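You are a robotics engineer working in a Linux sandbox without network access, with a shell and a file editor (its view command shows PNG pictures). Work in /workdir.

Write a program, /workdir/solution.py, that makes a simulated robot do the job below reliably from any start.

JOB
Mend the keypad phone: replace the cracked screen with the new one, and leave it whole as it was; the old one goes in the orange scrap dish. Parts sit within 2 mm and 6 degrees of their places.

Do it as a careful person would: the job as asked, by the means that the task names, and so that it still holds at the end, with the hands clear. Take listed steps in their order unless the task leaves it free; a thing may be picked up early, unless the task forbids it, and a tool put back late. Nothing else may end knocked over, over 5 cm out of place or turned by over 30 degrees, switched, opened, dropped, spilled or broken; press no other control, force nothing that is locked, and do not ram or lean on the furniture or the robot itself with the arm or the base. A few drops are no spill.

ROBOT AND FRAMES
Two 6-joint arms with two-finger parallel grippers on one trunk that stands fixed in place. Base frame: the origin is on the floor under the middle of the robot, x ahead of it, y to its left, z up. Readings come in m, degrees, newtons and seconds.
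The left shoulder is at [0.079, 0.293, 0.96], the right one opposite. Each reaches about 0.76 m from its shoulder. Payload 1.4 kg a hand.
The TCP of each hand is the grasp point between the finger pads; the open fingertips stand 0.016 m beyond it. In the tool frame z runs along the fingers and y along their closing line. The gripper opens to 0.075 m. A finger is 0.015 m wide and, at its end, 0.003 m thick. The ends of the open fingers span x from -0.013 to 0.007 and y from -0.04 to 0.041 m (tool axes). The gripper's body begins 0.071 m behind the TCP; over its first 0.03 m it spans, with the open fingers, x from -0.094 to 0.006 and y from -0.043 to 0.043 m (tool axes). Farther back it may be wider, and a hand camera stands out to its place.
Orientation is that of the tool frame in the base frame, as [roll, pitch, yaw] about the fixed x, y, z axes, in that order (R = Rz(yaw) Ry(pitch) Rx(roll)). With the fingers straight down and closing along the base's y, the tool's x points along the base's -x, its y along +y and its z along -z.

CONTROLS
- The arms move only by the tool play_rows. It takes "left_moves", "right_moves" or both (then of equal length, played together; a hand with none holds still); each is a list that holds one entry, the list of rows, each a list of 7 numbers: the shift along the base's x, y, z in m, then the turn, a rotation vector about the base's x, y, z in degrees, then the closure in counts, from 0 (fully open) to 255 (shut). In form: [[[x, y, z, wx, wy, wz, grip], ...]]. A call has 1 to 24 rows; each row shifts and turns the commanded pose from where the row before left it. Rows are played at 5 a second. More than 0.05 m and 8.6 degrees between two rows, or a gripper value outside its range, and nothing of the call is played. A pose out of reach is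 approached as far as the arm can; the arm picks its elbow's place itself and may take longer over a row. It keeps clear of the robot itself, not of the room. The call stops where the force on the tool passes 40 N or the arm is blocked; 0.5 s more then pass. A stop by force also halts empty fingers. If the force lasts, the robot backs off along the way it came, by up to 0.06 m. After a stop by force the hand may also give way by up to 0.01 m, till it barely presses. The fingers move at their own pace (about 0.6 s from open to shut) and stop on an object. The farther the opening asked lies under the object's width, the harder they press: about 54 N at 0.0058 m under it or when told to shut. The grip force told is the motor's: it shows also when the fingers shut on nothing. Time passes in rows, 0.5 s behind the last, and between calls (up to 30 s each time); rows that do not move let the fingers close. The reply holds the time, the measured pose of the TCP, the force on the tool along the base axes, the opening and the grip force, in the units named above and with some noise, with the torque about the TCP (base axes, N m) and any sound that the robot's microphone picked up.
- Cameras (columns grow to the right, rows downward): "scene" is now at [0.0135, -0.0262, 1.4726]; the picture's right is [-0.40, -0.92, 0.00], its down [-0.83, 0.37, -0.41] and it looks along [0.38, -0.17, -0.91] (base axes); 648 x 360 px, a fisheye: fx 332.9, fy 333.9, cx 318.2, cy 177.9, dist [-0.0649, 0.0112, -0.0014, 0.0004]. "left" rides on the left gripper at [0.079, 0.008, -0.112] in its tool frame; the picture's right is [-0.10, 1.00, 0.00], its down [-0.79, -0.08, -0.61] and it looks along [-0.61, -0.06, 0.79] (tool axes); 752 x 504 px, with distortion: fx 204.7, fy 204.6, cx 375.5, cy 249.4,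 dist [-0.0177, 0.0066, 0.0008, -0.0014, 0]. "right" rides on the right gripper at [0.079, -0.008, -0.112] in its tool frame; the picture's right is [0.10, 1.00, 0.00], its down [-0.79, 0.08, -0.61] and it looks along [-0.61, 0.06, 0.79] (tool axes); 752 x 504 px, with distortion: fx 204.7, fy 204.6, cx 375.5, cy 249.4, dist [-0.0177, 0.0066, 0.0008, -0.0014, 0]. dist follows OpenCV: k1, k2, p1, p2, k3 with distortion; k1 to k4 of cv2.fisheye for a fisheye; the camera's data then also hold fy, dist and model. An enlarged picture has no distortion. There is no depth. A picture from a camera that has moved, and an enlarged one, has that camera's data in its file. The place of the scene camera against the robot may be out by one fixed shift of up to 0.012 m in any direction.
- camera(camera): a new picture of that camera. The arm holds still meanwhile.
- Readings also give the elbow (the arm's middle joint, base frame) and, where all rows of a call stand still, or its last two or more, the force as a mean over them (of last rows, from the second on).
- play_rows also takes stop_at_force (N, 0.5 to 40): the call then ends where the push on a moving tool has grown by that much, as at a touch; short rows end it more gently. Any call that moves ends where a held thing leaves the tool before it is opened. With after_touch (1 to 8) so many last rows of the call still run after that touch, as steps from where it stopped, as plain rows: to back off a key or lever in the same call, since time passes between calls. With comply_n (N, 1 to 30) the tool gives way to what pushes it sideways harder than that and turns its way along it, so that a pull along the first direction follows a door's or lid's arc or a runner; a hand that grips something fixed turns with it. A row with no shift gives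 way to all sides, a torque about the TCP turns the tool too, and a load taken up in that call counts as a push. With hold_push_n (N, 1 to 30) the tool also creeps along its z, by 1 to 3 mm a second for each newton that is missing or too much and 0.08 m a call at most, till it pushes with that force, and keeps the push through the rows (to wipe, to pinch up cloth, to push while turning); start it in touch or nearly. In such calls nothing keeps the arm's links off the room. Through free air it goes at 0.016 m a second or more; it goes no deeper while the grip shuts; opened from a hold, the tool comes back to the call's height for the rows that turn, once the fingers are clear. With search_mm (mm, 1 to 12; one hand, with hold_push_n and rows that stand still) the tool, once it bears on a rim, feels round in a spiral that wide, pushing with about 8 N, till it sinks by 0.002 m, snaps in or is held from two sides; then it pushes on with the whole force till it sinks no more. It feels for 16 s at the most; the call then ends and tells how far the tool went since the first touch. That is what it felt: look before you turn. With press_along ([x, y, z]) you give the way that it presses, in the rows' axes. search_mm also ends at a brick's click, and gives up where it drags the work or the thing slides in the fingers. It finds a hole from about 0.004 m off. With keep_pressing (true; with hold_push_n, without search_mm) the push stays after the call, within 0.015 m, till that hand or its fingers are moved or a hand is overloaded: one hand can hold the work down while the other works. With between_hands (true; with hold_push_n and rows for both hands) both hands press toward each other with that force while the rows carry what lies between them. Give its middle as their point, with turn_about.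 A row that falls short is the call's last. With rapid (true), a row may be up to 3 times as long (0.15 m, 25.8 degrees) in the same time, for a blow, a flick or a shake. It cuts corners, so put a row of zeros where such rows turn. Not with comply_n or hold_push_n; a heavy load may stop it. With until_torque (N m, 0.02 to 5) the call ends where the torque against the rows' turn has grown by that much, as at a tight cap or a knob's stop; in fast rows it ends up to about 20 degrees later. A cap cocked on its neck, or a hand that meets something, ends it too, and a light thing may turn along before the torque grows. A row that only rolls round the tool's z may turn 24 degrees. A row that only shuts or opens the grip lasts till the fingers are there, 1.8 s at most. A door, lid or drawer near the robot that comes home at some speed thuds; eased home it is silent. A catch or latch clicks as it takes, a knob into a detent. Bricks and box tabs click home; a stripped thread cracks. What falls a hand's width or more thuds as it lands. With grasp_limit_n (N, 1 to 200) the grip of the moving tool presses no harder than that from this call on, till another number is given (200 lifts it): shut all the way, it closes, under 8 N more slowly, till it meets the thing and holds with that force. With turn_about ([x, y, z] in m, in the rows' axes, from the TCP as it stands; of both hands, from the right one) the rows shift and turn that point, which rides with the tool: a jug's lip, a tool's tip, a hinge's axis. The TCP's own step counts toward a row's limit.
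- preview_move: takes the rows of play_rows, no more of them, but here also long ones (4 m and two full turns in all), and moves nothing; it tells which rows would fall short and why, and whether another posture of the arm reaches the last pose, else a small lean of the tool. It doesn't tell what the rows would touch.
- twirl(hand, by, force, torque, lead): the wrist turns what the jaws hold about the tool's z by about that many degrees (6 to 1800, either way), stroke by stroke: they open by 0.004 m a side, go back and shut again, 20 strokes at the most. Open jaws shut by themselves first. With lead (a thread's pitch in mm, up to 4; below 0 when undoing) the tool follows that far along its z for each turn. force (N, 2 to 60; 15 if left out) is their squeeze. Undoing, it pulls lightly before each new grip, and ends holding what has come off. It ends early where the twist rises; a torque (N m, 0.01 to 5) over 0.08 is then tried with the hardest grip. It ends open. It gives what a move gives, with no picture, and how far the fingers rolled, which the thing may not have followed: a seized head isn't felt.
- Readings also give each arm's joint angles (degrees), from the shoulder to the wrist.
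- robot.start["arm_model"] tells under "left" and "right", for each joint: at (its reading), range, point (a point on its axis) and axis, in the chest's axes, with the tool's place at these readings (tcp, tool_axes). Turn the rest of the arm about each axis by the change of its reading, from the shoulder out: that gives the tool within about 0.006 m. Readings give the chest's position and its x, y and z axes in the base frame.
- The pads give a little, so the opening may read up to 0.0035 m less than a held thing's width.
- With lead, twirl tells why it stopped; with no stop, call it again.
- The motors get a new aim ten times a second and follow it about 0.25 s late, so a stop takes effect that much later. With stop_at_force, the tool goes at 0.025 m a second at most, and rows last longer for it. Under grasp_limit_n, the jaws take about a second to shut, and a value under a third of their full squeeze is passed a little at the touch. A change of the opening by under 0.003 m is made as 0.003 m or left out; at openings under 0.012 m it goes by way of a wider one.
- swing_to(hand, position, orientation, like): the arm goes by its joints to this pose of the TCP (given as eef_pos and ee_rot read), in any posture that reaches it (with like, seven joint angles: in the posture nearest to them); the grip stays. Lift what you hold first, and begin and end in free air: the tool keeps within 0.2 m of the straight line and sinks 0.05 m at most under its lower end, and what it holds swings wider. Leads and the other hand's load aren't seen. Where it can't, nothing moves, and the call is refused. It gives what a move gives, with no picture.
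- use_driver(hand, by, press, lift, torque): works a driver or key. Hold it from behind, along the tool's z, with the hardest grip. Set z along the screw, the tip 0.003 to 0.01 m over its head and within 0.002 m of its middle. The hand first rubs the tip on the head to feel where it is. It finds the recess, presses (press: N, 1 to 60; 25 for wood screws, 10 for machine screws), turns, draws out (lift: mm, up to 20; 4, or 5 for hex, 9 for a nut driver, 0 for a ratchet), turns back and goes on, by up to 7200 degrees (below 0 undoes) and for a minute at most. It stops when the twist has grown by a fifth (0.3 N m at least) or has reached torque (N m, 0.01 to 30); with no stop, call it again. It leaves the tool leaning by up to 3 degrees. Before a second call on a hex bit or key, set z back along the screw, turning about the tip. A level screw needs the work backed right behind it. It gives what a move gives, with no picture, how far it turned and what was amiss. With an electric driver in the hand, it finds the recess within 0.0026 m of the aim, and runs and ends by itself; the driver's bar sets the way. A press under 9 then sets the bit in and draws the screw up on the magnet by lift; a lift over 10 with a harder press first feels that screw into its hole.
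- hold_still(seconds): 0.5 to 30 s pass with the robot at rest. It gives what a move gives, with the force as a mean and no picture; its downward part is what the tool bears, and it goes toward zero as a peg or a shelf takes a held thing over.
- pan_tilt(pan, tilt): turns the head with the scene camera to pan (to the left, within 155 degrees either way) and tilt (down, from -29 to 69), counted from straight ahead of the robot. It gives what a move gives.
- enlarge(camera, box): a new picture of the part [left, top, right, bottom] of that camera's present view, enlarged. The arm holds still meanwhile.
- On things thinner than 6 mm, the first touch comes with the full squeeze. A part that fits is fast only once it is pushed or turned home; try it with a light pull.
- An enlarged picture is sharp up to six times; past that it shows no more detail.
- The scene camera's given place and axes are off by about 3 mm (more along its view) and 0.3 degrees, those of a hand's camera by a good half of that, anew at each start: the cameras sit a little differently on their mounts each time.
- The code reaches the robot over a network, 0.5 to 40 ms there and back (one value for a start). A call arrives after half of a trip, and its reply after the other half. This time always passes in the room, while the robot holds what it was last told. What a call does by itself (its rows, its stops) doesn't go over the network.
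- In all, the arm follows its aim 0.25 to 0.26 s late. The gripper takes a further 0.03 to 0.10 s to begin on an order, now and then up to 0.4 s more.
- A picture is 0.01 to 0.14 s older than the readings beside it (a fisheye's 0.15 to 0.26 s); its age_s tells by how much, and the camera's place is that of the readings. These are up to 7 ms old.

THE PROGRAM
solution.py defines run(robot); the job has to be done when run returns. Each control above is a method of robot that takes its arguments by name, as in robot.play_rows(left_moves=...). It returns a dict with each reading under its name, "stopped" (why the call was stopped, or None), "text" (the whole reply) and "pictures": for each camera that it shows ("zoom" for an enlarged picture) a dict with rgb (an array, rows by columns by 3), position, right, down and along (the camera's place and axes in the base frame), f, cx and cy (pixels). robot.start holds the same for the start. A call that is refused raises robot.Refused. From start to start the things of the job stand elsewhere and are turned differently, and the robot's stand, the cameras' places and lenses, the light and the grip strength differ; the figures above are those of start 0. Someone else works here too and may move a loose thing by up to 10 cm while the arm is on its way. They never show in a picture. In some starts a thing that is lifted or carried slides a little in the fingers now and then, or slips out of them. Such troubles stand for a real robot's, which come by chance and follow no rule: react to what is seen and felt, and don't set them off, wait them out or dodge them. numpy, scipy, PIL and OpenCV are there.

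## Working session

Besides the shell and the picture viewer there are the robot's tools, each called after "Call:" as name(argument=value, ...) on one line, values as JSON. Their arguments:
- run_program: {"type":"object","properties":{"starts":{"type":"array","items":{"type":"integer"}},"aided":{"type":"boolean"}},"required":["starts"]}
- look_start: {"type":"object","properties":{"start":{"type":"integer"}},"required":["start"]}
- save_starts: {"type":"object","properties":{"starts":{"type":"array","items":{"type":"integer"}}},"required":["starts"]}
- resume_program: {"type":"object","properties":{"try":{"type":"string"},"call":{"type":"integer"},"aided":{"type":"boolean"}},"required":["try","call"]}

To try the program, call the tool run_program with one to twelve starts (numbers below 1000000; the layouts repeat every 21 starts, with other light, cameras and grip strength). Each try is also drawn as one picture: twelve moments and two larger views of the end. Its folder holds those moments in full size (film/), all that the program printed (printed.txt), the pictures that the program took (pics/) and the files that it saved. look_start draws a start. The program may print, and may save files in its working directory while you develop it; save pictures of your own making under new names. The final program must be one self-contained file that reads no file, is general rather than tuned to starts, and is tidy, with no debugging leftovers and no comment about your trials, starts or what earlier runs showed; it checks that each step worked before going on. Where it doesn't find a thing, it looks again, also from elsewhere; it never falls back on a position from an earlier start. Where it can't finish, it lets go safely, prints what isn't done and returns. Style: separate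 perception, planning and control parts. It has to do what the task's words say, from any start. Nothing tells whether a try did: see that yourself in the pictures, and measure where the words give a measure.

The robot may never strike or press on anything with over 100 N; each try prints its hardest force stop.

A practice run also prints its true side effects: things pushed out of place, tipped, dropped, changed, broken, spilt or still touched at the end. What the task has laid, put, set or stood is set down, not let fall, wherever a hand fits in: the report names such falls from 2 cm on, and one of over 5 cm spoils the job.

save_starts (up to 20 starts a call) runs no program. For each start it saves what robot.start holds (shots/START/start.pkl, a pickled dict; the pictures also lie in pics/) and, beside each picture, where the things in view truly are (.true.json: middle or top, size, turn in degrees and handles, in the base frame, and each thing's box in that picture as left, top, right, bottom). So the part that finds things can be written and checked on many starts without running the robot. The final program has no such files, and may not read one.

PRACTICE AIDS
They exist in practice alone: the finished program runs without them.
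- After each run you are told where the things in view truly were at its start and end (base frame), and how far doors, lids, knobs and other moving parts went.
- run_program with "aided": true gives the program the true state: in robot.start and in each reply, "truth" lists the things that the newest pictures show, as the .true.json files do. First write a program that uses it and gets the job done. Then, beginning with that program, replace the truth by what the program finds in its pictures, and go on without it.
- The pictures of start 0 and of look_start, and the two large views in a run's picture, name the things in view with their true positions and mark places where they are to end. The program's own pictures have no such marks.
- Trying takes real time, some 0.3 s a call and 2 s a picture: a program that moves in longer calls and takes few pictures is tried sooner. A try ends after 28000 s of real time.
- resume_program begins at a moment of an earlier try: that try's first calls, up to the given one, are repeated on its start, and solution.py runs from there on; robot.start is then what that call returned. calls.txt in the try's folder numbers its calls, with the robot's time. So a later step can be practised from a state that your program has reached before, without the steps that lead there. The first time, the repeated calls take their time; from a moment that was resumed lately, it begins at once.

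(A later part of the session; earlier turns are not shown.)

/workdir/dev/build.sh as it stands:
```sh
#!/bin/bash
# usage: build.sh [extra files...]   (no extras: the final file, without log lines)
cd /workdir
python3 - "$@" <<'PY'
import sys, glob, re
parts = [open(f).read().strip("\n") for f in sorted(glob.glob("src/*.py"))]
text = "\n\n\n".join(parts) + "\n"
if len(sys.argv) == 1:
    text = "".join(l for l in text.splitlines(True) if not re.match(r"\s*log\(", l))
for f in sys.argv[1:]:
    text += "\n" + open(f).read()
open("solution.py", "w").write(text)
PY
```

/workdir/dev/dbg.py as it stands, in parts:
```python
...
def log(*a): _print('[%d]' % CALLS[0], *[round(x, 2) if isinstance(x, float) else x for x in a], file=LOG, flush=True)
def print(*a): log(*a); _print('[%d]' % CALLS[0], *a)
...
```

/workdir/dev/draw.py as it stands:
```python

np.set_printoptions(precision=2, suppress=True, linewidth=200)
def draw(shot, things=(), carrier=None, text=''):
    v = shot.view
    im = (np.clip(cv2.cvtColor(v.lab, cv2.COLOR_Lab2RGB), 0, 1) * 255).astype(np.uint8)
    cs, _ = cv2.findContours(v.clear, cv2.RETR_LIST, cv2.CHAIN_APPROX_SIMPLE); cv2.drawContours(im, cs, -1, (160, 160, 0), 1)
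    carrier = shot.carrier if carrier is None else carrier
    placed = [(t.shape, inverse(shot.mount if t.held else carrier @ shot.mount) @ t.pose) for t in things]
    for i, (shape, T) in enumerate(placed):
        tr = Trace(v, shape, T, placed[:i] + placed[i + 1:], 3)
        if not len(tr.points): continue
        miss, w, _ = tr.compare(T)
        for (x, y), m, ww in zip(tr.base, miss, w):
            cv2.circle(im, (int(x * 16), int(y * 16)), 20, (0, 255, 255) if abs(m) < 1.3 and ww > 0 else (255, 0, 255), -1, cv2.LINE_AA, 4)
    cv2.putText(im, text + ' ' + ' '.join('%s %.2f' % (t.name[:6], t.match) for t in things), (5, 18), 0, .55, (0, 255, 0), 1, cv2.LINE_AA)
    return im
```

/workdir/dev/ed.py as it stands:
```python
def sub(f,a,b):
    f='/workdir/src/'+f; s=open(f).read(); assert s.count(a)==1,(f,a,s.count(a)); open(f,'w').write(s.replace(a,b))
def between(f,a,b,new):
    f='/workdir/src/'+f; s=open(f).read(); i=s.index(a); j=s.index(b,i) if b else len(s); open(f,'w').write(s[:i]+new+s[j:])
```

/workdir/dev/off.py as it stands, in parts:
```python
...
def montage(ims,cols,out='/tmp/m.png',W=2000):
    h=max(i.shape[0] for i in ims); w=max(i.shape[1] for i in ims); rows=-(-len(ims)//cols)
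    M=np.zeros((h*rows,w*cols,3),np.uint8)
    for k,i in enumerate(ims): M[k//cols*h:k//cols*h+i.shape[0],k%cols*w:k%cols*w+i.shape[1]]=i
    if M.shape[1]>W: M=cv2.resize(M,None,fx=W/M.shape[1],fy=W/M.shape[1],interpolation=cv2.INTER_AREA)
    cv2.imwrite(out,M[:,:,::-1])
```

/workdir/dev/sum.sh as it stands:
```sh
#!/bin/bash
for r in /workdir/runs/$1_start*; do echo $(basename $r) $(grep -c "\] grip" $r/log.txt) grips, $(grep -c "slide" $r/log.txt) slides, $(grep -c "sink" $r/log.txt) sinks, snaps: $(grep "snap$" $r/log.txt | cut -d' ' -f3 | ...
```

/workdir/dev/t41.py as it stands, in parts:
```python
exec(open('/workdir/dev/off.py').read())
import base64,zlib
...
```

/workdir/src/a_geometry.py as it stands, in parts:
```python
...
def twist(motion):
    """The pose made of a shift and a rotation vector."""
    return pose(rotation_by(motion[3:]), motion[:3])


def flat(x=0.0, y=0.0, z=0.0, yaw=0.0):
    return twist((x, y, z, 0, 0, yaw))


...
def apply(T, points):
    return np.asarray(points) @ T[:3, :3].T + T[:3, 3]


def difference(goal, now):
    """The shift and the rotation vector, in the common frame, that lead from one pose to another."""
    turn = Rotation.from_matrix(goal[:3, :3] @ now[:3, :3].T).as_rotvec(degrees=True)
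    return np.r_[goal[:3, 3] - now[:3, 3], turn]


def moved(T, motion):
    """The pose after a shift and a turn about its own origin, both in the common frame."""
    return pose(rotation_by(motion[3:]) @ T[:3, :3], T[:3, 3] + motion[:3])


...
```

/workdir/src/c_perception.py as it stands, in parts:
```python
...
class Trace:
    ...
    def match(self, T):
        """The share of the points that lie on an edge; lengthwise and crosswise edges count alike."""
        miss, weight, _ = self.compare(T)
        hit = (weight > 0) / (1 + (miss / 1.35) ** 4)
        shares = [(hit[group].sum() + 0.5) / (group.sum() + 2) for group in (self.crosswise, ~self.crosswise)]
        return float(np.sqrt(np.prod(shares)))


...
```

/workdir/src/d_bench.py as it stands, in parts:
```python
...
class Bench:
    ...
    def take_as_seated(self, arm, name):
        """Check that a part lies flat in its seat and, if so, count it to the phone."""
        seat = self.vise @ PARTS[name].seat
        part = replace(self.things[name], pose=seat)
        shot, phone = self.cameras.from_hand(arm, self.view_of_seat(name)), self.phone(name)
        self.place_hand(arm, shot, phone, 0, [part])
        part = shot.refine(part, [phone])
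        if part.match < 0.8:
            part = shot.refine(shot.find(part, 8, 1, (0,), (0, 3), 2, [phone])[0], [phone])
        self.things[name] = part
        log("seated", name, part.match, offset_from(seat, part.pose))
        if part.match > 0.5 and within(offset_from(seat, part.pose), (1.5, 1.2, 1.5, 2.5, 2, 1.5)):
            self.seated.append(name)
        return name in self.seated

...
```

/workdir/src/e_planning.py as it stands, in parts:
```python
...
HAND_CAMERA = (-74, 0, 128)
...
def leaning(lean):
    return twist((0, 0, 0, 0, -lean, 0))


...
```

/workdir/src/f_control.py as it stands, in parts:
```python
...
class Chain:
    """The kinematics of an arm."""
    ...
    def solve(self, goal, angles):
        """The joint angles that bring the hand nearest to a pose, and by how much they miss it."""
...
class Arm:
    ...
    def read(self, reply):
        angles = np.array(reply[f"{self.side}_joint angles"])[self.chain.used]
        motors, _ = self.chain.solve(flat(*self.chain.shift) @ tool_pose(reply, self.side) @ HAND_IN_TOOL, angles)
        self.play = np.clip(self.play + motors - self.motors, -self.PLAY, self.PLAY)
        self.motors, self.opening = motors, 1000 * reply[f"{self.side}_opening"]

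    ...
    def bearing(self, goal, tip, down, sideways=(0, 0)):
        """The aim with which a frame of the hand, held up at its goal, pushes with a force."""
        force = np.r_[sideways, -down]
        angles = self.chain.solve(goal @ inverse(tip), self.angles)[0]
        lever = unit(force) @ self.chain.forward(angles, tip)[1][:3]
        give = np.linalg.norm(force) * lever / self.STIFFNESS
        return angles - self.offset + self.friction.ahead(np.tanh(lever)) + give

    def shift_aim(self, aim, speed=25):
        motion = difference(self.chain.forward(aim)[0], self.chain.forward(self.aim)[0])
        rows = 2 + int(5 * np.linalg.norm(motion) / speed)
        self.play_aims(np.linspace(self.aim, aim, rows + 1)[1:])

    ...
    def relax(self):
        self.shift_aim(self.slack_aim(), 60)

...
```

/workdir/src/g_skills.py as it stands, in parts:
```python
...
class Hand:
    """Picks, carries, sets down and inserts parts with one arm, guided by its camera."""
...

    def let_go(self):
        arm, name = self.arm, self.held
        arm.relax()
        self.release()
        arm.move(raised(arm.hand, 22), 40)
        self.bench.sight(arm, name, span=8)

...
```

View /tmp/m.png

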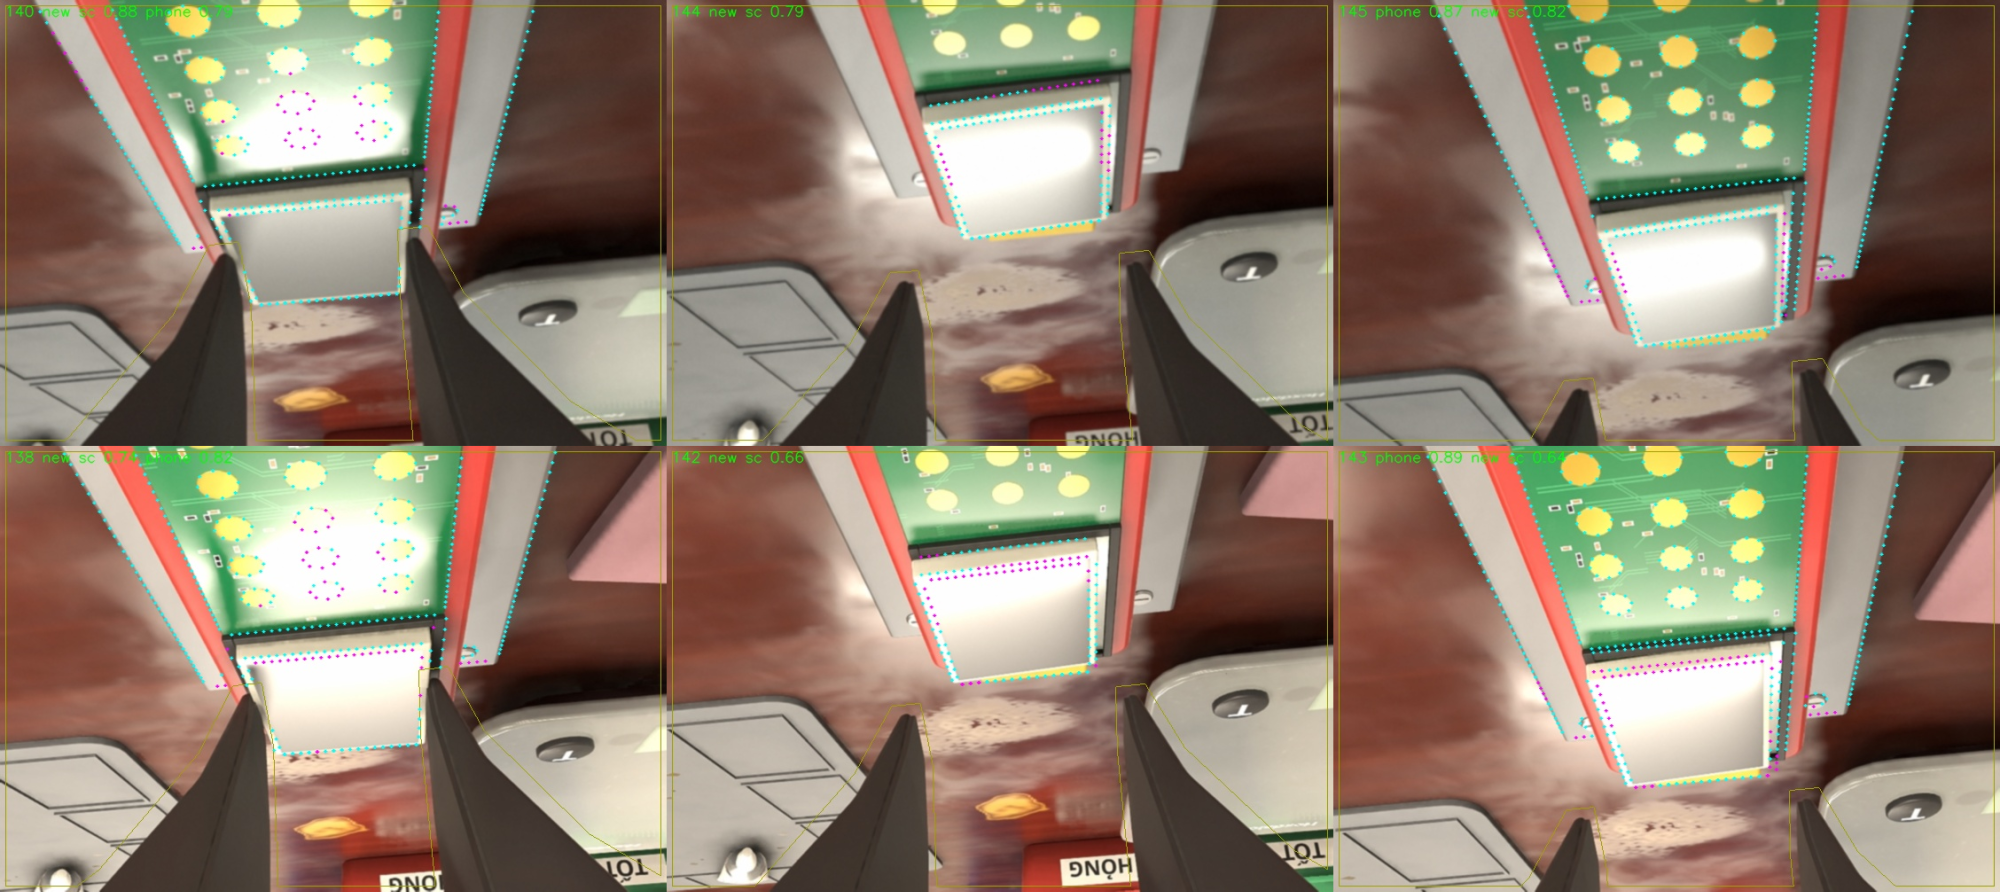

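```bash
cd /workdir; python3 - <<'EOF'
import glob,re,numpy as np
np.set_printoptions(precision=2,suppress=True,linewidth=200)
R={}
for f in sorted(glob.glob('/workdir/runs/0[5-7]*_start*/log.txt')):
    run=f.split('/')[-2]
    if int(run[:3])<53: continue
    L=open(f).read().splitlines()
    for i,l in enumerate(L):
        m=re.match(r'\[\d+\] seated (.*) ([\d.]+) \[(.*)\]',l)
        if m:
            ok='Trouble' not in L[i+1]
            R.setdefault(m[1],[]).append((run,ok,float(m[2]),np.array(m[3].split(),float)))
for k,v in R.items():
    A=np.array([x[3] for x in v if x[1]]); print(k,len(A),'match min',sorted(x[2] for x in v if x[1])[:5]); print(np.percentile(A,[0,2,50,98,100],axis=0))
    for x in v:
        if not x[1] or np.any(np.abs(x[3])>(1.0,0.6,0.7,1,1,0.8)): print('  ',x)
EOF
```

```text
new screen 131 match min [0.71, 0.72, 0.72, 0.72, 0.72]
[[-1.02 -0.27  0.   -0.47 -0.64 -0.24]
 [-0.97 -0.25  0.1  -0.3  -0.52 -0.1 ]
 [-0.46 -0.18  0.22 -0.06 -0.22  0.04]
 [-0.06  0.11  0.5   0.07  0.01  0.37]
 [ 0.19  0.23  0.67  0.11  0.69  0.49]]
   ('068_start114', True, 0.72, array([-1.02, -0.11,  0.5 , -0.2 , -0.26, -0.08]))
   ('070_start131', False, 0.82, array([ 0.01, -1.3 ,  0.81, -2.48, -0.4 ,  0.66]))
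   ('070_start133', False, 0.64, array([-7.04, -0.85,  4.96,  0.36, -1.44,  0.44]))
frame 131 match min [0.84, 0.84, 0.84, 0.85, 0.85]
[[-0.43 -0.12 -0.42 -0.65 -0.56 -0.23]
 [-0.24 -0.09 -0.35 -0.52 -0.44 -0.19]
 [-0.01 -0.04 -0.01  0.16  0.01 -0.02]
 [ 0.17  0.03  0.38  0.75  0.38  0.12]
 [ 0.41  0.1   0.74  0.94  0.44  0.24]]
   ('070_start137', True, 0.88, array([-0.26,  0.03,  0.74,  0.1 , -0.48, -0.02]))
cover 129 match min [0.9, 0.94, 0.95, 0.96, 0.96]
[[-0.34 -0.1  -0.41 -0.29 -0.73 -0.42]
 [-0.29 -0.06 -0.35 -0.14 -0.3  -0.32]
 [-0.04 -0.03  0.05  0.05 -0.01 -0.07]
 [ 0.18  0.02  0.55  0.18  0.35  0.21]
 [ 0.23  0.07  0.91  0.28  0.47  0.3 ]]
   ('055_start51', True, 0.97, array([-0.3 ,  0.03,  0.72,  0.08, -0.4 ,  0.07]))
   ('068_start107', True, 0.97, array([-0.25,  0.03,  0.87,  0.28, -0.73, -0.31]))
   ('069_start124', True, 0.97, array([-0.34,  0.01,  0.91,  0.05, -0.52, -0.22]))
```

```bash
cd /workdir; python3 - <<'EOF'
exec(open('/workdir/dev/ed.py').read())
sub('d_bench.py','(1.5, 1.2, 1.5, 2.5, 2, 1.5)','(1.5, 0.7, 1.4, 1.5, 1.4, 1.0)')
sub('g_skills.py','''    def let_go(self):
        arm, name = self.arm, self.held
        arm.relax()
''','''    def let_go(self):
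        """Release the held part while it bears lightly on what is under it, and look how it lies."""
        arm, name = self.arm, self.held
        arm.shift_aim(arm.bearing(arm.hand, np.eye(4), 0.3), 60)
''')
EOF
dev/build.sh dev/draw.py dev/dbg.py
```

```text
(no output)
```

Call:
run_program(starts=[140,141,142,143,144,145,146,147,148,152,154,151])

```text
start 140: the program ran to its end; ended at 324 s after 212 calls; force stops 0; side effects: none; picture: runs/071_start140/film.png
truly, at the start (base frame, m): new screen middle [0.507, 0.153, 0.766], turned -88.0 degrees; keypad middle [0.438, 0.05, 0.786], turned -90.0 degrees; front cover middle [0.465, 0.05, 0.784], turned -90.0 degrees; cracked screen middle [0.492, 0.05, 0.783], turned -90.0 degrees; orange scrap dish top [0.402, -0.087, 0.754], turned -97.0 degrees; scrap dish middle [0.402, -0.087, 0.76], turned -97.0 degrees; screen rest middle [0.448, 0.185, 0.757], turned -88.0 degrees; kitchen scale tare button middle [0.584, 0.115, 0.769], slid to -0.0 (shut 0.0, open 0.002)
truly, at the end (base frame, m): new screen middle [0.492, 0.05, 0.783], turned -90.0 degrees; keypad middle [0.438, 0.05, 0.786], turned -90.0 degrees; screen frame middle [0.465, 0.05, 0.783], turned -90.0 degrees; front cover middle [0.465, 0.05, 0.784], turned -90.0 degrees; cracked screen middle [0.401, -0.086, 0.756], turned -113.0 degrees; orange scrap dish top [0.402, -0.087, 0.754], turned -97.0 degrees; screen rest middle [0.448, 0.185, 0.757], turned -88.0 degrees; scrap dish middle [0.402, -0.087, 0.76], turned -97.0 degrees
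truly, parts that move: kitchen scale tare button slides from 0 (shut) to 2 (open) mm: -0 at the start, -0 to -0 on the way, -0 at the end; tweezer leg turns from 0 (shut) to 3 (open) degrees: -0 at the start, -0 to -0 on the way, -0 at the end
[212] The phone is mended.

start 141: the program ran to its end; ended at 352 s after 229 calls; force stops 0; side effects: none; picture: runs/071_start141/film.png
truly, at the start (base frame, m): new screen middle [0.493, 0.119, 0.766], turned -95.0 degrees; keypad middle [0.438, 0.0, 0.786], turned -90.0 degrees; front cover middle [0.465, 0.0, 0.784], turned -90.0 degrees; cracked screen middle [0.492, 0.0, 0.783], turned -90.0 degrees; orange scrap dish top [0.458, -0.178, 0.754], turned -81.0 degrees; scrap dish middle [0.458, -0.178, 0.76], turned -81.0 degrees; screen rest middle [0.438, 0.158, 0.757], turned -95.0 degrees; kitchen scale tare button middle [0.584, 0.065, 0.769], slid to -0.0 (shut 0.0, open 0.002)
truly, at the end (base frame, m): new screen middle [0.492, 0.0, 0.783], turned -90.0 degrees; keypad middle [0.438, 0.0, 0.786], turned -90.0 degrees; screen frame middle [0.465, 0.0, 0.783], turned -90.0 degrees; front cover middle [0.465, 0.0, 0.784], turned -90.0 degrees; cracked screen middle [0.457, -0.178, 0.756], turned -66.0 degrees; orange scrap dish top [0.458, -0.178, 0.754], turned -81.0 degrees; scrap dish middle [0.458, -0.178, 0.76], turned -81.0 degrees; screen rest middle [0.438, 0.158, 0.757], turned -95.0 degrees
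truly, parts that move: kitchen scale tare button slides from 0 (shut) to 2 (open) mm: -0 at the start, -0 to -0 on the way, -0 at the end
[229] The phone is mended.

start 142: the program ran to its end; ended at 311 s after 203 calls; force stops 0; side effects: none; picture: runs/071_start142/film.png
truly, at the start (base frame, m): new screen middle [0.544, 0.16, 0.766], turned -95.0 degrees; keypad middle [0.488, 0.05, 0.786], turned -90.0 degrees; front cover middle [0.515, 0.05, 0.784], turned -90.0 degrees; cracked screen middle [0.542, 0.05, 0.783], turned -90.0 degrees; orange scrap dish top [0.46, -0.089, 0.754], turned -55.0 degrees; scrap dish middle [0.46, -0.089, 0.76], turned -55.0 degrees; screen rest middle [0.489, 0.199, 0.757], turned -95.0 degrees; kitchen scale tare button middle [0.634, 0.115, 0.769], slid to -0.0 (shut 0.0, open 0.002); kitchen scale middle [0.72, 0.17, 0.759], turned -90.0 degrees
truly, at the end (base frame, m): new screen middle [0.542, 0.05, 0.783], turned -90.0 degrees; keypad middle [0.488, 0.05, 0.786], turned -90.0 degrees; screen frame middle [0.515, 0.05, 0.783], turned -90.0 degrees; front cover middle [0.515, 0.05, 0.784], turned -90.0 degrees; cracked screen middle [0.46, -0.09, 0.756], turned -130.0 degrees; orange scrap dish top [0.46, -0.089, 0.754], turned -55.0 degrees; screen rest middle [0.489, 0.199, 0.757], turned -95.0 degrees; scrap dish middle [0.46, -0.089, 0.76], turned -55.0 degrees
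truly, parts that move: kitchen scale tare button slides from 0 (shut) to 2 (open) mm: -0 at the start, -0 to -0 on the way, -0 at the end; tweezer leg turns from 0 (shut) to 3 (open) degrees: -0 at the start, -0 to -0 on the way, -0 at the end
[203] The phone is mended.

start 143: the program ran to its end; ended at 381 s after 241 calls; force stops 0; side effects: none; picture: runs/071_start143/film.png
truly, at the start (base frame, m): new screen middle [0.488, 0.124, 0.766], turned -84.0 degrees; keypad middle [0.438, 0.0, 0.786], turned -90.0 degrees; front cover middle [0.465, 0.0, 0.784], turned -90.0 degrees; cracked screen middle [0.492, 0.0, 0.783], turned -90.0 degrees; orange scrap dish top [0.449, -0.219, 0.754], turned -72.0 degrees; scrap dish middle [0.449, -0.219, 0.76], turned -72.0 degrees; screen rest middle [0.427, 0.152, 0.757], turned -84.0 degrees; kitchen scale tare button middle [0.584, 0.065, 0.769], slid to -0.0 (shut 0.0, open 0.002)
truly, at the end (base frame, m): new screen middle [0.492, 0.0, 0.783], turned -90.0 degrees; keypad middle [0.438, 0.0, 0.786], turned -90.0 degrees; screen frame middle [0.465, 0.0, 0.783], turned -90.0 degrees; front cover middle [0.465, 0.0, 0.784], turned -90.0 degrees; cracked screen middle [0.45, -0.22, 0.756], turned -72.0 degrees; orange scrap dish top [0.449, -0.219, 0.754], turned -72.0 degrees; scrap dish middle [0.449, -0.219, 0.76], turned -72.0 degrees; screen rest middle [0.427, 0.152, 0.757], turned -84.0 degrees
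truly, parts that move: kitchen scale tare button slides from 0 (shut) to 2 (open) mm: -0 at the start, -0 to -0 on the way, -0 at the end; tweezer leg turns from 0 (shut) to 3 (open) degrees: -0 at the start, -0 to -0 on the way, -0 at the end
[241] The phone is mended.

start 144: the program ran to its end; ended at 396 s after 260 calls; force stops 0; side effects: none; picture: runs/071_start144/film.png
truly, at the start (base frame, m): new screen middle [0.55, 0.228, 0.766], turned -83.0 degrees; keypad middle [0.488, 0.1, 0.786], turned -90.0 degrees; front cover middle [0.515, 0.1, 0.784], turned -90.0 degrees; cracked screen middle [0.542, 0.1, 0.783], turned -90.0 degrees; orange scrap dish top [0.56, -0.055, 0.754], turned -85.0 degrees; screen rest middle [0.488, 0.254, 0.757], turned -83.0 degrees; scrap dish middle [0.56, -0.055, 0.76], turned -85.0 degrees; kitchen scale tare button middle [0.634, 0.165, 0.769], slid to -0.0 (shut 0.0, open 0.002)
truly, at the end (base frame, m): new screen middle [0.542, 0.1, 0.783], turned -90.0 degrees; keypad middle [0.488, 0.1, 0.786], turned -90.0 degrees; screen frame middle [0.515, 0.1, 0.783], turned -90.0 degrees; front cover middle [0.515, 0.1, 0.784], turned -90.0 degrees; cracked screen middle [0.558, -0.057, 0.756], turned -69.0 degrees; orange scrap dish top [0.56, -0.055, 0.754], turned -85.0 degrees; screen rest middle [0.488, 0.254, 0.757], turned -83.0 degrees
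truly, parts that move: kitchen scale tare button slides from 0 (shut) to 2 (open) mm: -0 at the start, -0 to -0 on the way, -0 at the end
[260] The phone is mended.

start 145: the program ran to its end; ended at 380 s after 247 calls; force stops 0; side effects: none; picture: runs/071_start145/film.png
truly, at the start (base frame, m): new screen middle [0.435, 0.05, 0.766], turned -93.0 degrees; keypad middle [0.388, -0.05, 0.786], turned -90.0 degrees; screen frame middle [0.415, -0.05, 0.783], turned -90.0 degrees; front cover middle [0.415, -0.05, 0.784], turned -90.0 degrees; cracked screen middle [0.442, -0.05, 0.783], turned -90.0 degrees; orange scrap dish top [0.435, -0.234, 0.754], turned -71.0 degrees; screen rest middle [0.379, 0.087, 0.757], turned -93.0 degrees; scrap dish middle [0.435, -0.234, 0.76], turned -71.0 degrees; kitchen scale tare button middle [0.534, 0.015, 0.769], slid to -0.0 (shut 0.0, open 0.002); kitchen scale middle [0.62, 0.07, 0.759], turned -90.0 degrees; precision screwdriver middle [0.641, -0.367, 0.758], turned -57.0 degrees; glue cap middle [0.704, -0.225, 0.763], turned -122.0 degrees; silicone work mat middle [0.678, -0.352, 0.751], turned -90.0 degrees; tweezers middle [0.635, -0.431, 0.757], turned 22.0 degrees; tweezer leg middle [0.641, -0.432, 0.757], turned to -0.0 degrees (shut 0.0, open 3.0)
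truly, at the end (base frame, m): new screen middle [0.442, -0.05, 0.783], turned -90.0 degrees; keypad middle [0.388, -0.05, 0.786], turned -90.0 degrees; screen frame middle [0.415, -0.05, 0.783], turned -90.0 degrees; front cover middle [0.415, -0.05, 0.784], turned -90.0 degrees; cracked screen middle [0.434, -0.235, 0.756], turned -86.0 degrees; orange scrap dish top [0.435, -0.234, 0.754], turned -71.0 degrees; scrap dish middle [0.435, -0.234, 0.76], turned -71.0 degrees; screen rest middle [0.379, 0.087, 0.757], turned -93.0 degrees
truly, parts that move: kitchen scale tare button slides from 0 (shut) to 2 (open) mm: -0 at the start, -0 to -0 on the way, -0 at the end; tweezer leg turns from 0 (shut) to 3 (open) degrees: -0 at the start, -0 to -0 on the way, -0 at the end
[247] The phone is mended.

start 146: the program ran to its end; ended at 340 s after 231 calls; force stops 0; side effects: none; picture: runs/071_start146/film.png
truly, at the start (base frame, m): new screen middle [0.442, 0.085, 0.766], turned -96.0 degrees; keypad middle [0.388, 0.0, 0.786], turned -90.0 degrees; front cover middle [0.415, 0.0, 0.784], turned -90.0 degrees; cracked screen middle [0.442, 0.0, 0.783], turned -90.0 degrees; orange scrap dish top [0.431, -0.174, 0.754], turned -99.0 degrees; screen rest middle [0.387, 0.124, 0.757], turned -96.0 degrees; scrap dish middle [0.431, -0.174, 0.76], turned -99.0 degrees; kitchen scale tare button middle [0.534, 0.065, 0.769], slid to -0.0 (shut 0.0, open 0.002); kitchen scale middle [0.62, 0.12, 0.759], turned -90.0 degrees; precision screwdriver middle [0.641, -0.317, 0.758], turned -57.0 degrees
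truly, at the end (base frame, m): new screen middle [0.442, 0.0, 0.783], turned -90.0 degrees; keypad middle [0.388, 0.0, 0.786], turned -90.0 degrees; screen frame middle [0.415, 0.0, 0.783], turned -90.0 degrees; front cover middle [0.415, 0.0, 0.784], turned -90.0 degrees; cracked screen middle [0.43, -0.175, 0.756], turned -84.0 degrees; orange scrap dish top [0.43, -0.174, 0.754], turned -99.0 degrees; scrap dish middle [0.43, -0.174, 0.76], turned -99.0 degrees; screen rest middle [0.387, 0.124, 0.757], turned -96.0 degrees
truly, parts that move: kitchen scale tare button slides from 0 (shut) to 2 (open) mm: -0 at the start, -0 to -0 on the way, -0 at the end; tweezer leg turns from 0 (shut) to 3 (open) degrees: -0 at the start, -0 to -0 on the way, -0 at the end
[231] The phone is mended.

start 147: the program ran to its end; ended at 330 s after 221 calls; force stops 0; side effects: none; picture: runs/071_start147/film.png
truly, at the start (base frame, m): new screen middle [0.539, 0.177, 0.766], turned -92.0 degrees; keypad middle [0.488, 0.1, 0.786], turned -90.0 degrees; front cover middle [0.515, 0.1, 0.784], turned -90.0 degrees; cracked screen middle [0.542, 0.1, 0.783], turned -90.0 degrees; orange scrap dish top [0.515, -0.026, 0.754], turned -92.0 degrees; screen rest middle [0.483, 0.213, 0.757], turned -92.0 degrees; scrap dish middle [0.515, -0.026, 0.76], turned -92.0 degrees; kitchen scale tare button middle [0.634, 0.165, 0.769], slid to -0.0 (shut 0.0, open 0.002)
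truly, at the end (base frame, m): new screen middle [0.542, 0.1, 0.783], turned -90.0 degrees; keypad middle [0.488, 0.1, 0.786], turned -90.0 degrees; screen frame middle [0.515, 0.1, 0.783], turned -90.0 degrees; front cover middle [0.515, 0.1, 0.784], turned -90.0 degrees; cracked screen middle [0.514, -0.022, 0.756], turned -108.0 degrees; orange scrap dish top [0.515, -0.026, 0.754], turned -92.0 degrees; screen rest middle [0.483, 0.213, 0.757], turned -92.0 degrees
truly, parts that move: kitchen scale tare button slides from 0 (shut) to 2 (open) mm: -0 at the start, -0 to -0 on the way, -0 at the end
[221] The phone is mended.

start 148: the program ran to its end; ended at 440 s after 280 calls; force stops 0; side effects: none; picture: runs/071_start148/film.png
truly, at the start (base frame, m): new screen middle [0.445, 0.225, 0.766], turned -76.0 degrees; keypad middle [0.388, 0.1, 0.786], turned -90.0 degrees; screen frame middle [0.415, 0.1, 0.783], turned -90.0 degrees; front cover middle [0.415, 0.1, 0.784], turned -90.0 degrees; cracked screen middle [0.442, 0.1, 0.783], turned -90.0 degrees; orange scrap dish top [0.376, 0.002, 0.754], turned -88.0 degrees; screen rest middle [0.38, 0.244, 0.757], turned -76.0 degrees; scrap dish middle [0.376, 0.002, 0.76], turned -88.0 degrees; kitchen scale tare button middle [0.534, 0.165, 0.769], slid to -0.0 (shut 0.0, open 0.002); kitchen scale middle [0.62, 0.22, 0.759], turned -90.0 degrees
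truly, at the end (base frame, m): new screen middle [0.442, 0.1, 0.783], turned -90.0 degrees; keypad middle [0.388, 0.1, 0.786], turned -90.0 degrees; screen frame middle [0.415, 0.1, 0.783], turned -90.0 degrees; front cover middle [0.415, 0.1, 0.784], turned -90.0 degrees; cracked screen middle [0.375, 0.001, 0.756], turned -164.0 degrees; orange scrap dish top [0.376, 0.001, 0.754], turned -89.0 degrees; screen rest middle [0.38, 0.244, 0.757], turned -76.0 degrees; scrap dish middle [0.376, 0.001, 0.76], turned -89.0 degrees; kitchen scale tare button middle [0.534, 0.165, 0.769], slid to -0.0 (shut 0.0, open 0.002)
truly, parts that move: kitchen scale tare button slides from 0 (shut) to 2 (open) mm: -0 at the start, -0 to -0 on the way, -0 at the end; tweezer leg turns from 0 (shut) to 3 (open) degrees: -0 at the start, -0 to -0 on the way, -0 at the end
[88] Trouble: stopped in row 7 (left hand): the held thing left the tool; the commanded pose is now the measured one.
[280] The phone is mended.

start 152: the program ran to its end; ended at 257 s after 146 calls; force stops 0; side effects: none; picture: runs/071_start152/film.png
truly, at the start (base frame, m): new screen middle [0.521, 0.183, 0.766], turned -91.0 degrees; keypad middle [0.488, 0.05, 0.786], turned -90.0 degrees; front cover middle [0.515, 0.05, 0.784], turned -90.0 degrees; cracked screen middle [0.542, 0.05, 0.783], turned -90.0 degrees; orange scrap dish top [0.466, -0.103, 0.754], turned -69.0 degrees; scrap dish middle [0.466, -0.103, 0.76], turned -69.0 degrees; screen rest middle [0.464, 0.218, 0.757], turned -91.0 degrees; kitchen scale tare button middle [0.634, 0.115, 0.769], slid to -0.0 (shut 0.0, open 0.002)
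truly, at the end (base frame, m): new screen middle [0.552, 0.129, 0.752], turned 98.0 degrees; keypad middle [0.462, 0.248, 0.769], turned -91.0 degrees; screen frame middle [0.489, 0.248, 0.766], turned -91.0 degrees; front cover middle [0.397, -0.004, 0.754], turned 180.0 degrees; cracked screen middle [0.468, -0.104, 0.756], turned -143.0 degrees; orange scrap dish top [0.467, -0.103, 0.754], turned -69.0 degrees; screen rest middle [0.464, 0.218, 0.757], turned -91.0 degrees; scrap dish middle [0.467, -0.103, 0.76], turned -69.0 degrees
truly, parts that move: kitchen scale tare button slides from 0 (shut) to 2 (open) mm: -0 at the start, -0 to -0 on the way, -0 at the end; tweezer leg turns from 0 (shut) to 3 (open) degrees: -0 at the start, -0 to -0 on the way, -0 at the end
[118] Trouble: stopped in row 10 (left hand): the held thing left the tool; the commanded pose is now the measured one.
[125] Trouble: the new screen lies on its face.
[130] Trouble: the new screen lies on its face.
[135] Trouble: the new screen lies on its face.
[140] Trouble: the new screen lies on its face.
[145] Trouble: the new screen lies on its face.
[146] Not done: put in the new screen; press the frame back on; press the cover back on; see the keypad in its place.

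start 154: the program ran to its end; ended at 335 s after 229 calls; force stops 0; side effects: none; picture: runs/071_start154/film.png
truly, at the start (base frame, m): new screen middle [0.576, 0.24, 0.766], turned -103.0 degrees; keypad middle [0.538, 0.15, 0.786], turned -90.0 degrees; front cover middle [0.565, 0.15, 0.784], turned -90.0 degrees; cracked screen middle [0.592, 0.15, 0.783], turned -90.0 degrees; orange scrap dish top [0.467, 0.035, 0.754], turned -87.0 degrees; scrap dish middle [0.467, 0.035, 0.76], turned -87.0 degrees; screen rest middle [0.527, 0.286, 0.757], turned -103.0 degrees; kitchen scale tare button middle [0.684, 0.215, 0.769], slid to -0.0 (shut 0.0, open 0.002)
truly, at the end (base frame, m): new screen middle [0.592, 0.15, 0.783], turned -90.0 degrees; keypad middle [0.538, 0.15, 0.786], turned -90.0 degrees; screen frame middle [0.565, 0.15, 0.783], turned -90.0 degrees; front cover middle [0.565, 0.15, 0.784], turned -90.0 degrees; cracked screen middle [0.465, 0.037, 0.756], turned -103.0 degrees; orange scrap dish top [0.467, 0.035, 0.754], turned -87.0 degrees; screen rest middle [0.527, 0.286, 0.757], turned -103.0 degrees
truly, parts that move: kitchen scale tare button slides from 0 (shut) to 2 (open) mm: -0 at the start, -0 to -0 on the way, -0 at the end; tweezer leg turns from 0 (shut) to 3 (open) degrees: -0 at the start, -0 to -0 on the way, -0 at the end
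[229] The phone is mended.

start 151: the program ran to its end; ended at 324 s after 213 calls; force stops 0; side effects: none; picture: runs/071_start151/film.png
truly, at the start (base frame, m): new screen middle [0.55, 0.28, 0.766], turned -89.0 degrees; keypad middle [0.488, 0.15, 0.786], turned -90.0 degrees; front cover middle [0.515, 0.15, 0.784], turned -90.0 degrees; cracked screen middle [0.542, 0.15, 0.783], turned -90.0 degrees; orange scrap dish top [0.544, 0.027, 0.754], turned -61.0 degrees; screen rest middle [0.491, 0.313, 0.757], turned -89.0 degrees; scrap dish middle [0.544, 0.027, 0.76], turned -61.0 degrees; kitchen scale tare button middle [0.634, 0.215, 0.769], slid to -0.0 (shut 0.0, open 0.002)
truly, at the end (base frame, m): new screen middle [0.542, 0.15, 0.783], turned -90.0 degrees; keypad middle [0.489, 0.15, 0.786], turned -90.0 degrees; screen frame middle [0.515, 0.15, 0.783], turned -90.0 degrees; front cover middle [0.515, 0.15, 0.784], turned -90.0 degrees; cracked screen middle [0.544, 0.027, 0.756], turned -136.0 degrees; orange scrap dish top [0.544, 0.027, 0.754], turned -61.0 degrees; screen rest middle [0.491, 0.313, 0.757], turned -89.0 degrees
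truly, parts that move: kitchen scale tare button slides from 0 (shut) to 2 (open) mm: -0 at the start, -0 to -0 on the way, -0 at the end
[213] The phone is mended.
```

```bash
cd /workdir; dev/sum.sh 071; sed -n '/put in the new/,$p' runs/071_start152/log.txt | head -24 | cut -c1-150; python3 - <<'EOF'
exec(open('dev/off.py').read())
fs=[f for f in sorted(glob.glob('runs/071_start152/v*.jpg')) if 113<=int(f[-7:-4])<=126]
print(fs)
montage([np.array(Image.open(f)) for f in fs][:6],3,W=1700)
EOF
```

```text
071_start140 6 grips, 2 slides, 2 sinks, snaps: 14 20 presses 2 [212] cpu 19.03
071_start141 8 grips, 1 slides, 2 sinks, snaps: 17 17 presses 2 [229] cpu 21.17
071_start142 6 grips, 1 slides, 2 sinks, snaps: 14 17 presses 2 [203] cpu 18.39
071_start143 7 grips, 1 slides, 4 sinks, snaps: 14 17 presses 2 [241] cpu 22.83
071_start144 9 grips, 1 slides, 2 sinks, snaps: 14 17 presses 2 [260] cpu 23.14
071_start145 9 grips, 1 slides, 2 sinks, snaps: 14 17 presses 2 [247] cpu 29.08
071_start146 8 grips, 1 slides, 2 sinks, snaps: 14 17 presses 2 [231] cpu 21.13
071_start147 7 grips, 1 slides, 3 sinks, snaps: 10 17 presses 2 [221] cpu 18.59
071_start148 10 grips, 1 slides, 2 sinks, snaps: 14 20 presses 2 [280] cpu 32.86
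071_start151 6 grips, 2 slides, 2 sinks, snaps: 14 17 presses 2 [213] cpu 17.48
071_start152 4 grips, 0 slides, 0 sinks, snaps: presses 0 [146] cpu 57.13
071_start154 8 grips, 1 slides, 2 sinks, snaps: 14 17 presses 2 [229] cpu 18.72
[102] == put in the new screen None
[104]   end left 26.83 0.59
[106]   end left 293.07 1.25
[107]   end left 14.93 0.49
[109]   end left 24.66 0.92
[111]   end left 5.6 0.9
[114] grip new screen 33.0 2.21 2.62 0.79
[117]   end left 21.7 1.44
[118] Trouble: stopped in row 10 (left hand): the held thing left the tool; the commanded pose is now the measured one.
[121]   end left 52.65 2.36
[123]   end left 71.79 1.48
[125] sides [[3, 503], [509, 509], [3, 503], [506, 506]]
[125] found new screen 0.86 [35.83 80.68  2.11  0.5   0.68  8.23] [44. 34.  4.] 9
[125] == put in the new screen None
[125] Trouble: the new screen lies on its face.
[128]   end left 5.51 1.37
[130] sides [[2, 502], [3, 509], [3, 503], [505, 505]]
[130] found new screen 0.86 [36.31 80.22  1.73  0.14  0.42  7.79] [44. 34.  4.] 9
[130] == put in the new screen None
[130] Trouble: the new screen lies on its face.
[133]   end left 1.67 1.87
[135] sides [[2, 502], [3, 509], [3, 503], [505, 505]]
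[135] found new screen 0.86 [36.28 80.2   1.83  0.18  0.46  7.78] [44. 34.  4.] 9
[135] == put in the new screen None
['runs/071_start152/v114.jpg', 'runs/071_start152/v116.jpg', 'runs/071_start152/v122.jpg', 'runs/071_start152/v124.jpg', 'runs/071_start152/v125.jpg']
```

View /tmp/m.png

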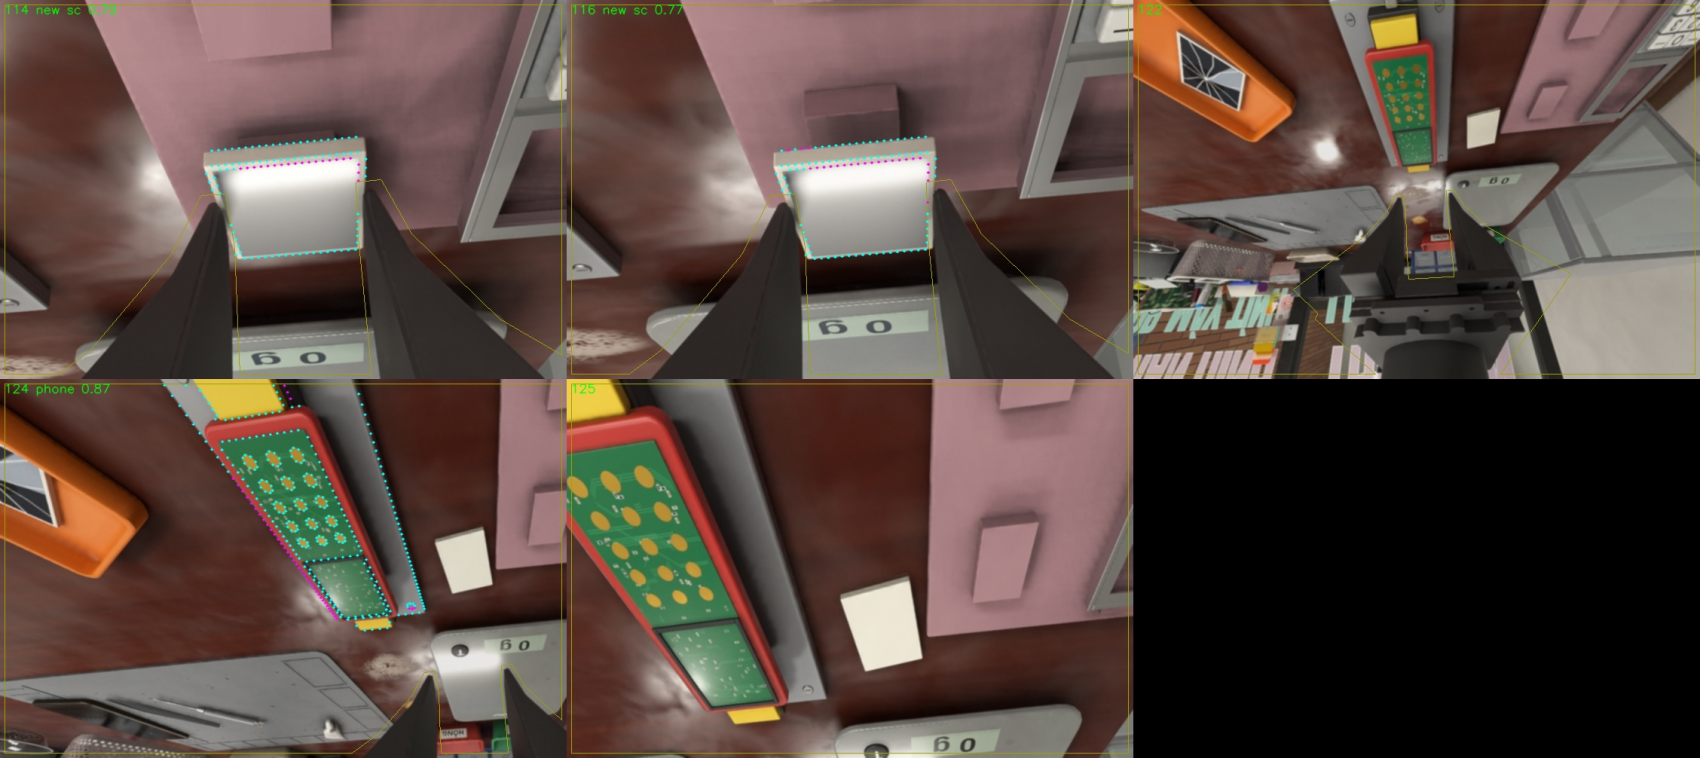

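```bash
cd /workdir; cat > dev/t42.py <<'EOF'
exec(open('/workdir/dev/off.py').read())
import base64,zlib
d=pickle.loads(zlib.decompress(base64.b64decode(open('runs/071_start152/state125.txt').read())))
chs=[]
for h in d['hands']:
    ch=Chain.__new__(Chain); ch.__dict__.update(h['chain']); ch.shift=np.zeros(3); chs.append(ch)
def path(ch,start,goal):
    a,m=ch.solve(start,ch.zero); mo=difference(goal,start); worst=m; marg=99
    for s in np.linspace(0,1,15)[1:]:
        a,m=ch.solve(moved(start,mo*s),a); worst=max(worst,m)
    return a,worst,min((a-ch.low).min(),(ch.high-a).min())
for giver in (0,1):
  sg=1-2*giver
  for spin in (0,-45,45,-90,90):
   for yaw in (0,15):
    S=flat(400,0,950,sg*yaw)@twist((0,0,0,-90*sg,0,0))@flat(yaw=spin*sg)
    out=[]
    for lean in (4,30):
        a,w,m=path(chs[giver],flat(450,80,850)@leaning(lean),S@leaning(lean)); out.append('G%d %s w%.0f m%.0f'%(lean,a.round(),w,m))
    for turn in (90,-90):
        T=S@twist((0,0,0,180,0,0))@flat(yaw=turn)@leaning(20)
        a,w,m=path(chs[1-giver],Hand.RESTS['left' if giver else 'right'],T@flat(z=70)); out.append('T%d %s w%.0f m%.0f'%(turn,a.round(),w,m))
    if giver==0: print(giver,spin,yaw,' | '.join(out).replace('.',''))
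EOF
python3 dev/t42.py; cat dev/res.sh; cat dev/drop.py
```

```text
0 0 0 G4 [ 17  39 123 -72  21  90] w0 m16 | G30 [ 22  31 143 -84  52  90] w0 m4 | T90 [  8  56 148 -88  21  67] w327 m0 | T-90 [  8  21 119  20  21 112] w0 m6
0 0 15 G4 [ 19  34 135 -79  38  90] w0 m9 | G30 [ 29  28 151 -88  74  90] w4 m0 | T90 [  8  88 122 -88  24 113] w506 m0 | T-90 [ 8 43 83 73 21 70] w28 m15
0 -45 0 G4 [ 17  35 125 -78  20  53] w0 m10 | G30 [ 21  47 147 -88  47  70] w193 m0 | T90 [  8  71 137 -88  28  78] w520 m0 | T-90 [  8  16 138 -32  27 103] w0 m15
0 -45 15 G4 [ 20  28 137 -80  38  49] w0 m8 | G30 [ 27  41 163 -88  66  59] w238 m0 | T90 [  7  56 133 -58   4 104] w564 m2 | T-90 [  7  28 111  16  15  69] w0 m13
0 45 0 G4 [ 17  41 125 -68  20 118] w29 m0 | G30 [ 21  18 136 -34  47 110] w0 m8 | T90 [  8  47 146 -88  26  76] w168 m0 | T-90 [  7  38  95  74  16 109] w96 m9
0 45 15 G4 [ 20  38 137 -80  38 118] w41 m0 | G30 [ 27  13 146 -45  66 118] w10 m0 | T90 [  7  63 120 -88  15 109] w225 m0 | T-90 [ 8 65 48 88 25 79] w291 m0
0 -90 0 G4 [ 19  31 132 -85  19  12] w0 m3 | G30 [ 17  52 160 -88  25  54] w354 m0 | T90 [ 7 61 71 88 13 92] w363 m0 | T-90 [  9  30 146 -85  29  90] w0 m3
0 -90 15 G4 [ 23  24 142 -83  38   5] w0 m5 | G30 [ 23  41 174 -88  48  29] w357 m0 | T90 [ 8 76 19 88 23 94] w377 m0 | T-90 [  7  36 129 -76  12  90] w0 m10
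0 90 0 G4 [ 18  44 128 -68  18 118] w153 m0 | G30 [ 19  21 117  12  35 118] w21 m0 | T90 [  9  30 146 -85  29  90] w0 m3 | T-90 [ 7 61 71 88 13 92] w363 m0
0 90 15 G4 [ 21  44 138 -85  36 118] w176 m0 | G30 [ 22  13 134 -13  46 118] w89 m0 | T90 [  7  36 129 -76  12  90] w0 m10 | T-90 [ 8 76 19 88 23 94] w377 m0
#!/bin/bash
# usage: res.sh run state [script]
cd /workdir; echo "STATE='$(cat runs/$1/state$2.txt)'" > /tmp/state.py; dev/build.sh dev/draw.py dev/dbg.py /tmp/state.py $3

_run0 = run
def run(robot):
    rng = np.random.default_rng(int(robot.start['pictures']['scene']['rgb'].astype(np.int64).sum()) + SEED)
    want = dict(todo=list(NAMES) if ALL else [rng.choice(NAMES)], skip=rng.integers(0, 2), armed=False)
    travel, play = Hand.travel, Arm.play_aims
    def travel2(self, goal):
        if self.held in want['todo'] and np.linalg.norm(difference(goal, self.arm.hand)[:2]) > 45:
            if self.held in ('frame', 'cover') and want['skip'] and want.setdefault('first', self.bench.seated[:]) == self.bench.seated and 'new screen' not in self.bench.seated: pass
            else: want['armed'] = self.held
        travel(self, goal)
    def play2(self, aims, **o):
        xy = np.array([self.chain.forward(a)[0][:2, 3] for a in aims]); d = np.linalg.norm(xy - xy[0], axis=1)
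        if want['armed'] and d[-1] > 35:
            share = rng.uniform(0.08, 0.92)
            k = int(np.argmax(d > share * d[-1])); aims = aims[:k + 2]; rows = self.rows_to(aims)
            for r in rows[k:]: r[6] = 255 * (1 - (self.opening + 6) / 75)
            rows = rows + [[0, 0, 0, 0, 0, 0, rows[-1][6]], [0, 0, 0, 0, 0, 0, 255.0]]
            for f in range(0, len(rows), 24): self.read(self.robot.play_rows(**{f"{self.side}_moves": [rows[f:f + 24]]}))
            self.aim = aims[-1]; print('DROP', want['armed'], round(share, 2)); want['todo'].remove(want['armed']); want['armed'] = False
            raise Interrupted('dropped')
        play(self, aims, **o)
    Hand.travel, Arm.play_aims = travel2, play2
    _run0(robot)
```

```bash
cd /workdir; cat > dev/t43.py <<'EOF'
exec(open('/workdir/dev/t42.py').read().split('for giver in')[0])
from scipy.optimize import differential_evolution
def marg(ch,T,seed):
    a,m=ch.solve(T,np.array(seed,float))
    lo,hi=ch.low.copy(),ch.high.copy(); lo[2]=35; hi[2]=150
    return min((a-lo).min(),(hi-a).min())-m,a
def poses(p,turn):
    x,y,z,yaw,roll,spin,lean=p
    S=flat(x,y,z,yaw)@twist((0,0,0,roll,0,0))@flat(yaw=spin)
    T=S@twist((0,0,0,180,0,0))@flat(yaw=turn)@leaning(lean)
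    return [(0,S@leaning(4)),(0,S@leaning(32)),(1,T),(1,T@flat(z=70)),(0,S@leaning(18)@flat(z=70))]
def cost(p,turn):
    return -min(marg(chs[i],T,(20,40,100,0,40,80))[0] for i,T in poses(p,turn))
turn=int(sys.argv[1])
r=differential_evolution(cost,[(380,520),(-80,80),(900,1000),(-40,40),(-125,-55),(-90,90),(0,30)],args=(turn,),maxiter=25,popsize=8,seed=1,polish=False)
print(turn,r.x,r.fun)
for i,T in poses(r.x,turn): print(i,marg(chs[i],T,(20,40,100,0,40,80)),apply(T,(0,0,200)),apply(T,HAND_CAMERA),apply(T,(100,0,90)))
EOF
(OMP_NUM_THREADS=1 python3 dev/t43.py 90 & OMP_NUM_THREADS=1 python3 dev/t43.py -90; wait)
```

```text
-90 [488.7  -51.02 975.21   6.72 -83.48 -11.02  29.66] -20.61075280500648
0 (np.float64(29.580311210570844), array([ 20.44,  40.76,  97.46, -37.22,  31.58,  69.16])) [451.86 144.54 995.2 ] [393.58  62.16 973.39] [ 568.81   53.18 1003.94]
0 (np.float64(22.92075881675136), array([ 26.64,  33.12, 121.68, -65.08,  64.71,  77.34])) [365.39 106.44 974.32] [353.01   5.21 958.27] [509.93  80.05 996.93]
1 (np.float64(21.52261965320786), array([ 8.1 , 39.95, 85.04, 38.1 , 23.67, 96.48])) [ 491.42 -235.66 1052.01] [ 474.81 -141.61 1091.23] [ 511.05 -171.38  919.41]
1 (np.float64(20.61075280500648), array([-0.23, 42.78, 73.04, 66.74, 22.61, 75.35])) [ 492.37 -300.29 1078.89] [ 475.76 -206.23 1118.11] [ 512.   -236.01  946.29]
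0 (np.float64(25.26410108025857), array([ 15.51,  27.77, 124.74, -58.12,  39.99,  74.17])) [377.29 194.57 988.5 ] [340.88  99.94 968.99] [ 512.04  133.89 1004.66]
90 [422.61  12.13 991.05  -4.59 -89.04  -5.79   0.09] -11.846079713238789
0 (np.float64(11.846079713238789), array([ 14.44,  35.13, 112.59, -55.42,  13.85,  81.92])) [424.73 212.11 992.98] [350.36 140.97 984.75] [ 523.04  100.97 1002.1 ]
0 (np.float64(12.87485911416859), array([ 17.76,  25.24, 136.7 , -75.12,  45.07,  86.83])) [331.08 189.78 983.19] [298.67  91.84 979.03] [469.75 138.   996.96]
1 (np.float64(22.690721727403623), array([ 20.84,  20.1 , 127.31, -59.87,  25.44,  -3.58])) [ 406.66 -187.2   987.38] [ 419.96 -114.69  915.09] [ 405.23  -78.58 1088.87]
1 (np.float64(12.838611616543128), array([ 10.22,  16.57, 133.59, -64.28,  14.84,  -1.81])) [ 401.08 -256.96  986.1 ] [ 414.37 -184.45  913.81] [ 399.64 -148.35 1087.59]
0 (np.float64(15.95429723383245), array([  5.09,  26.38, 132.89, -72.04,  18.43,  86.83])) [360.41 274.84 986.93] [305.38 187.71 980.54] [482.53 190.88 998.72]
```

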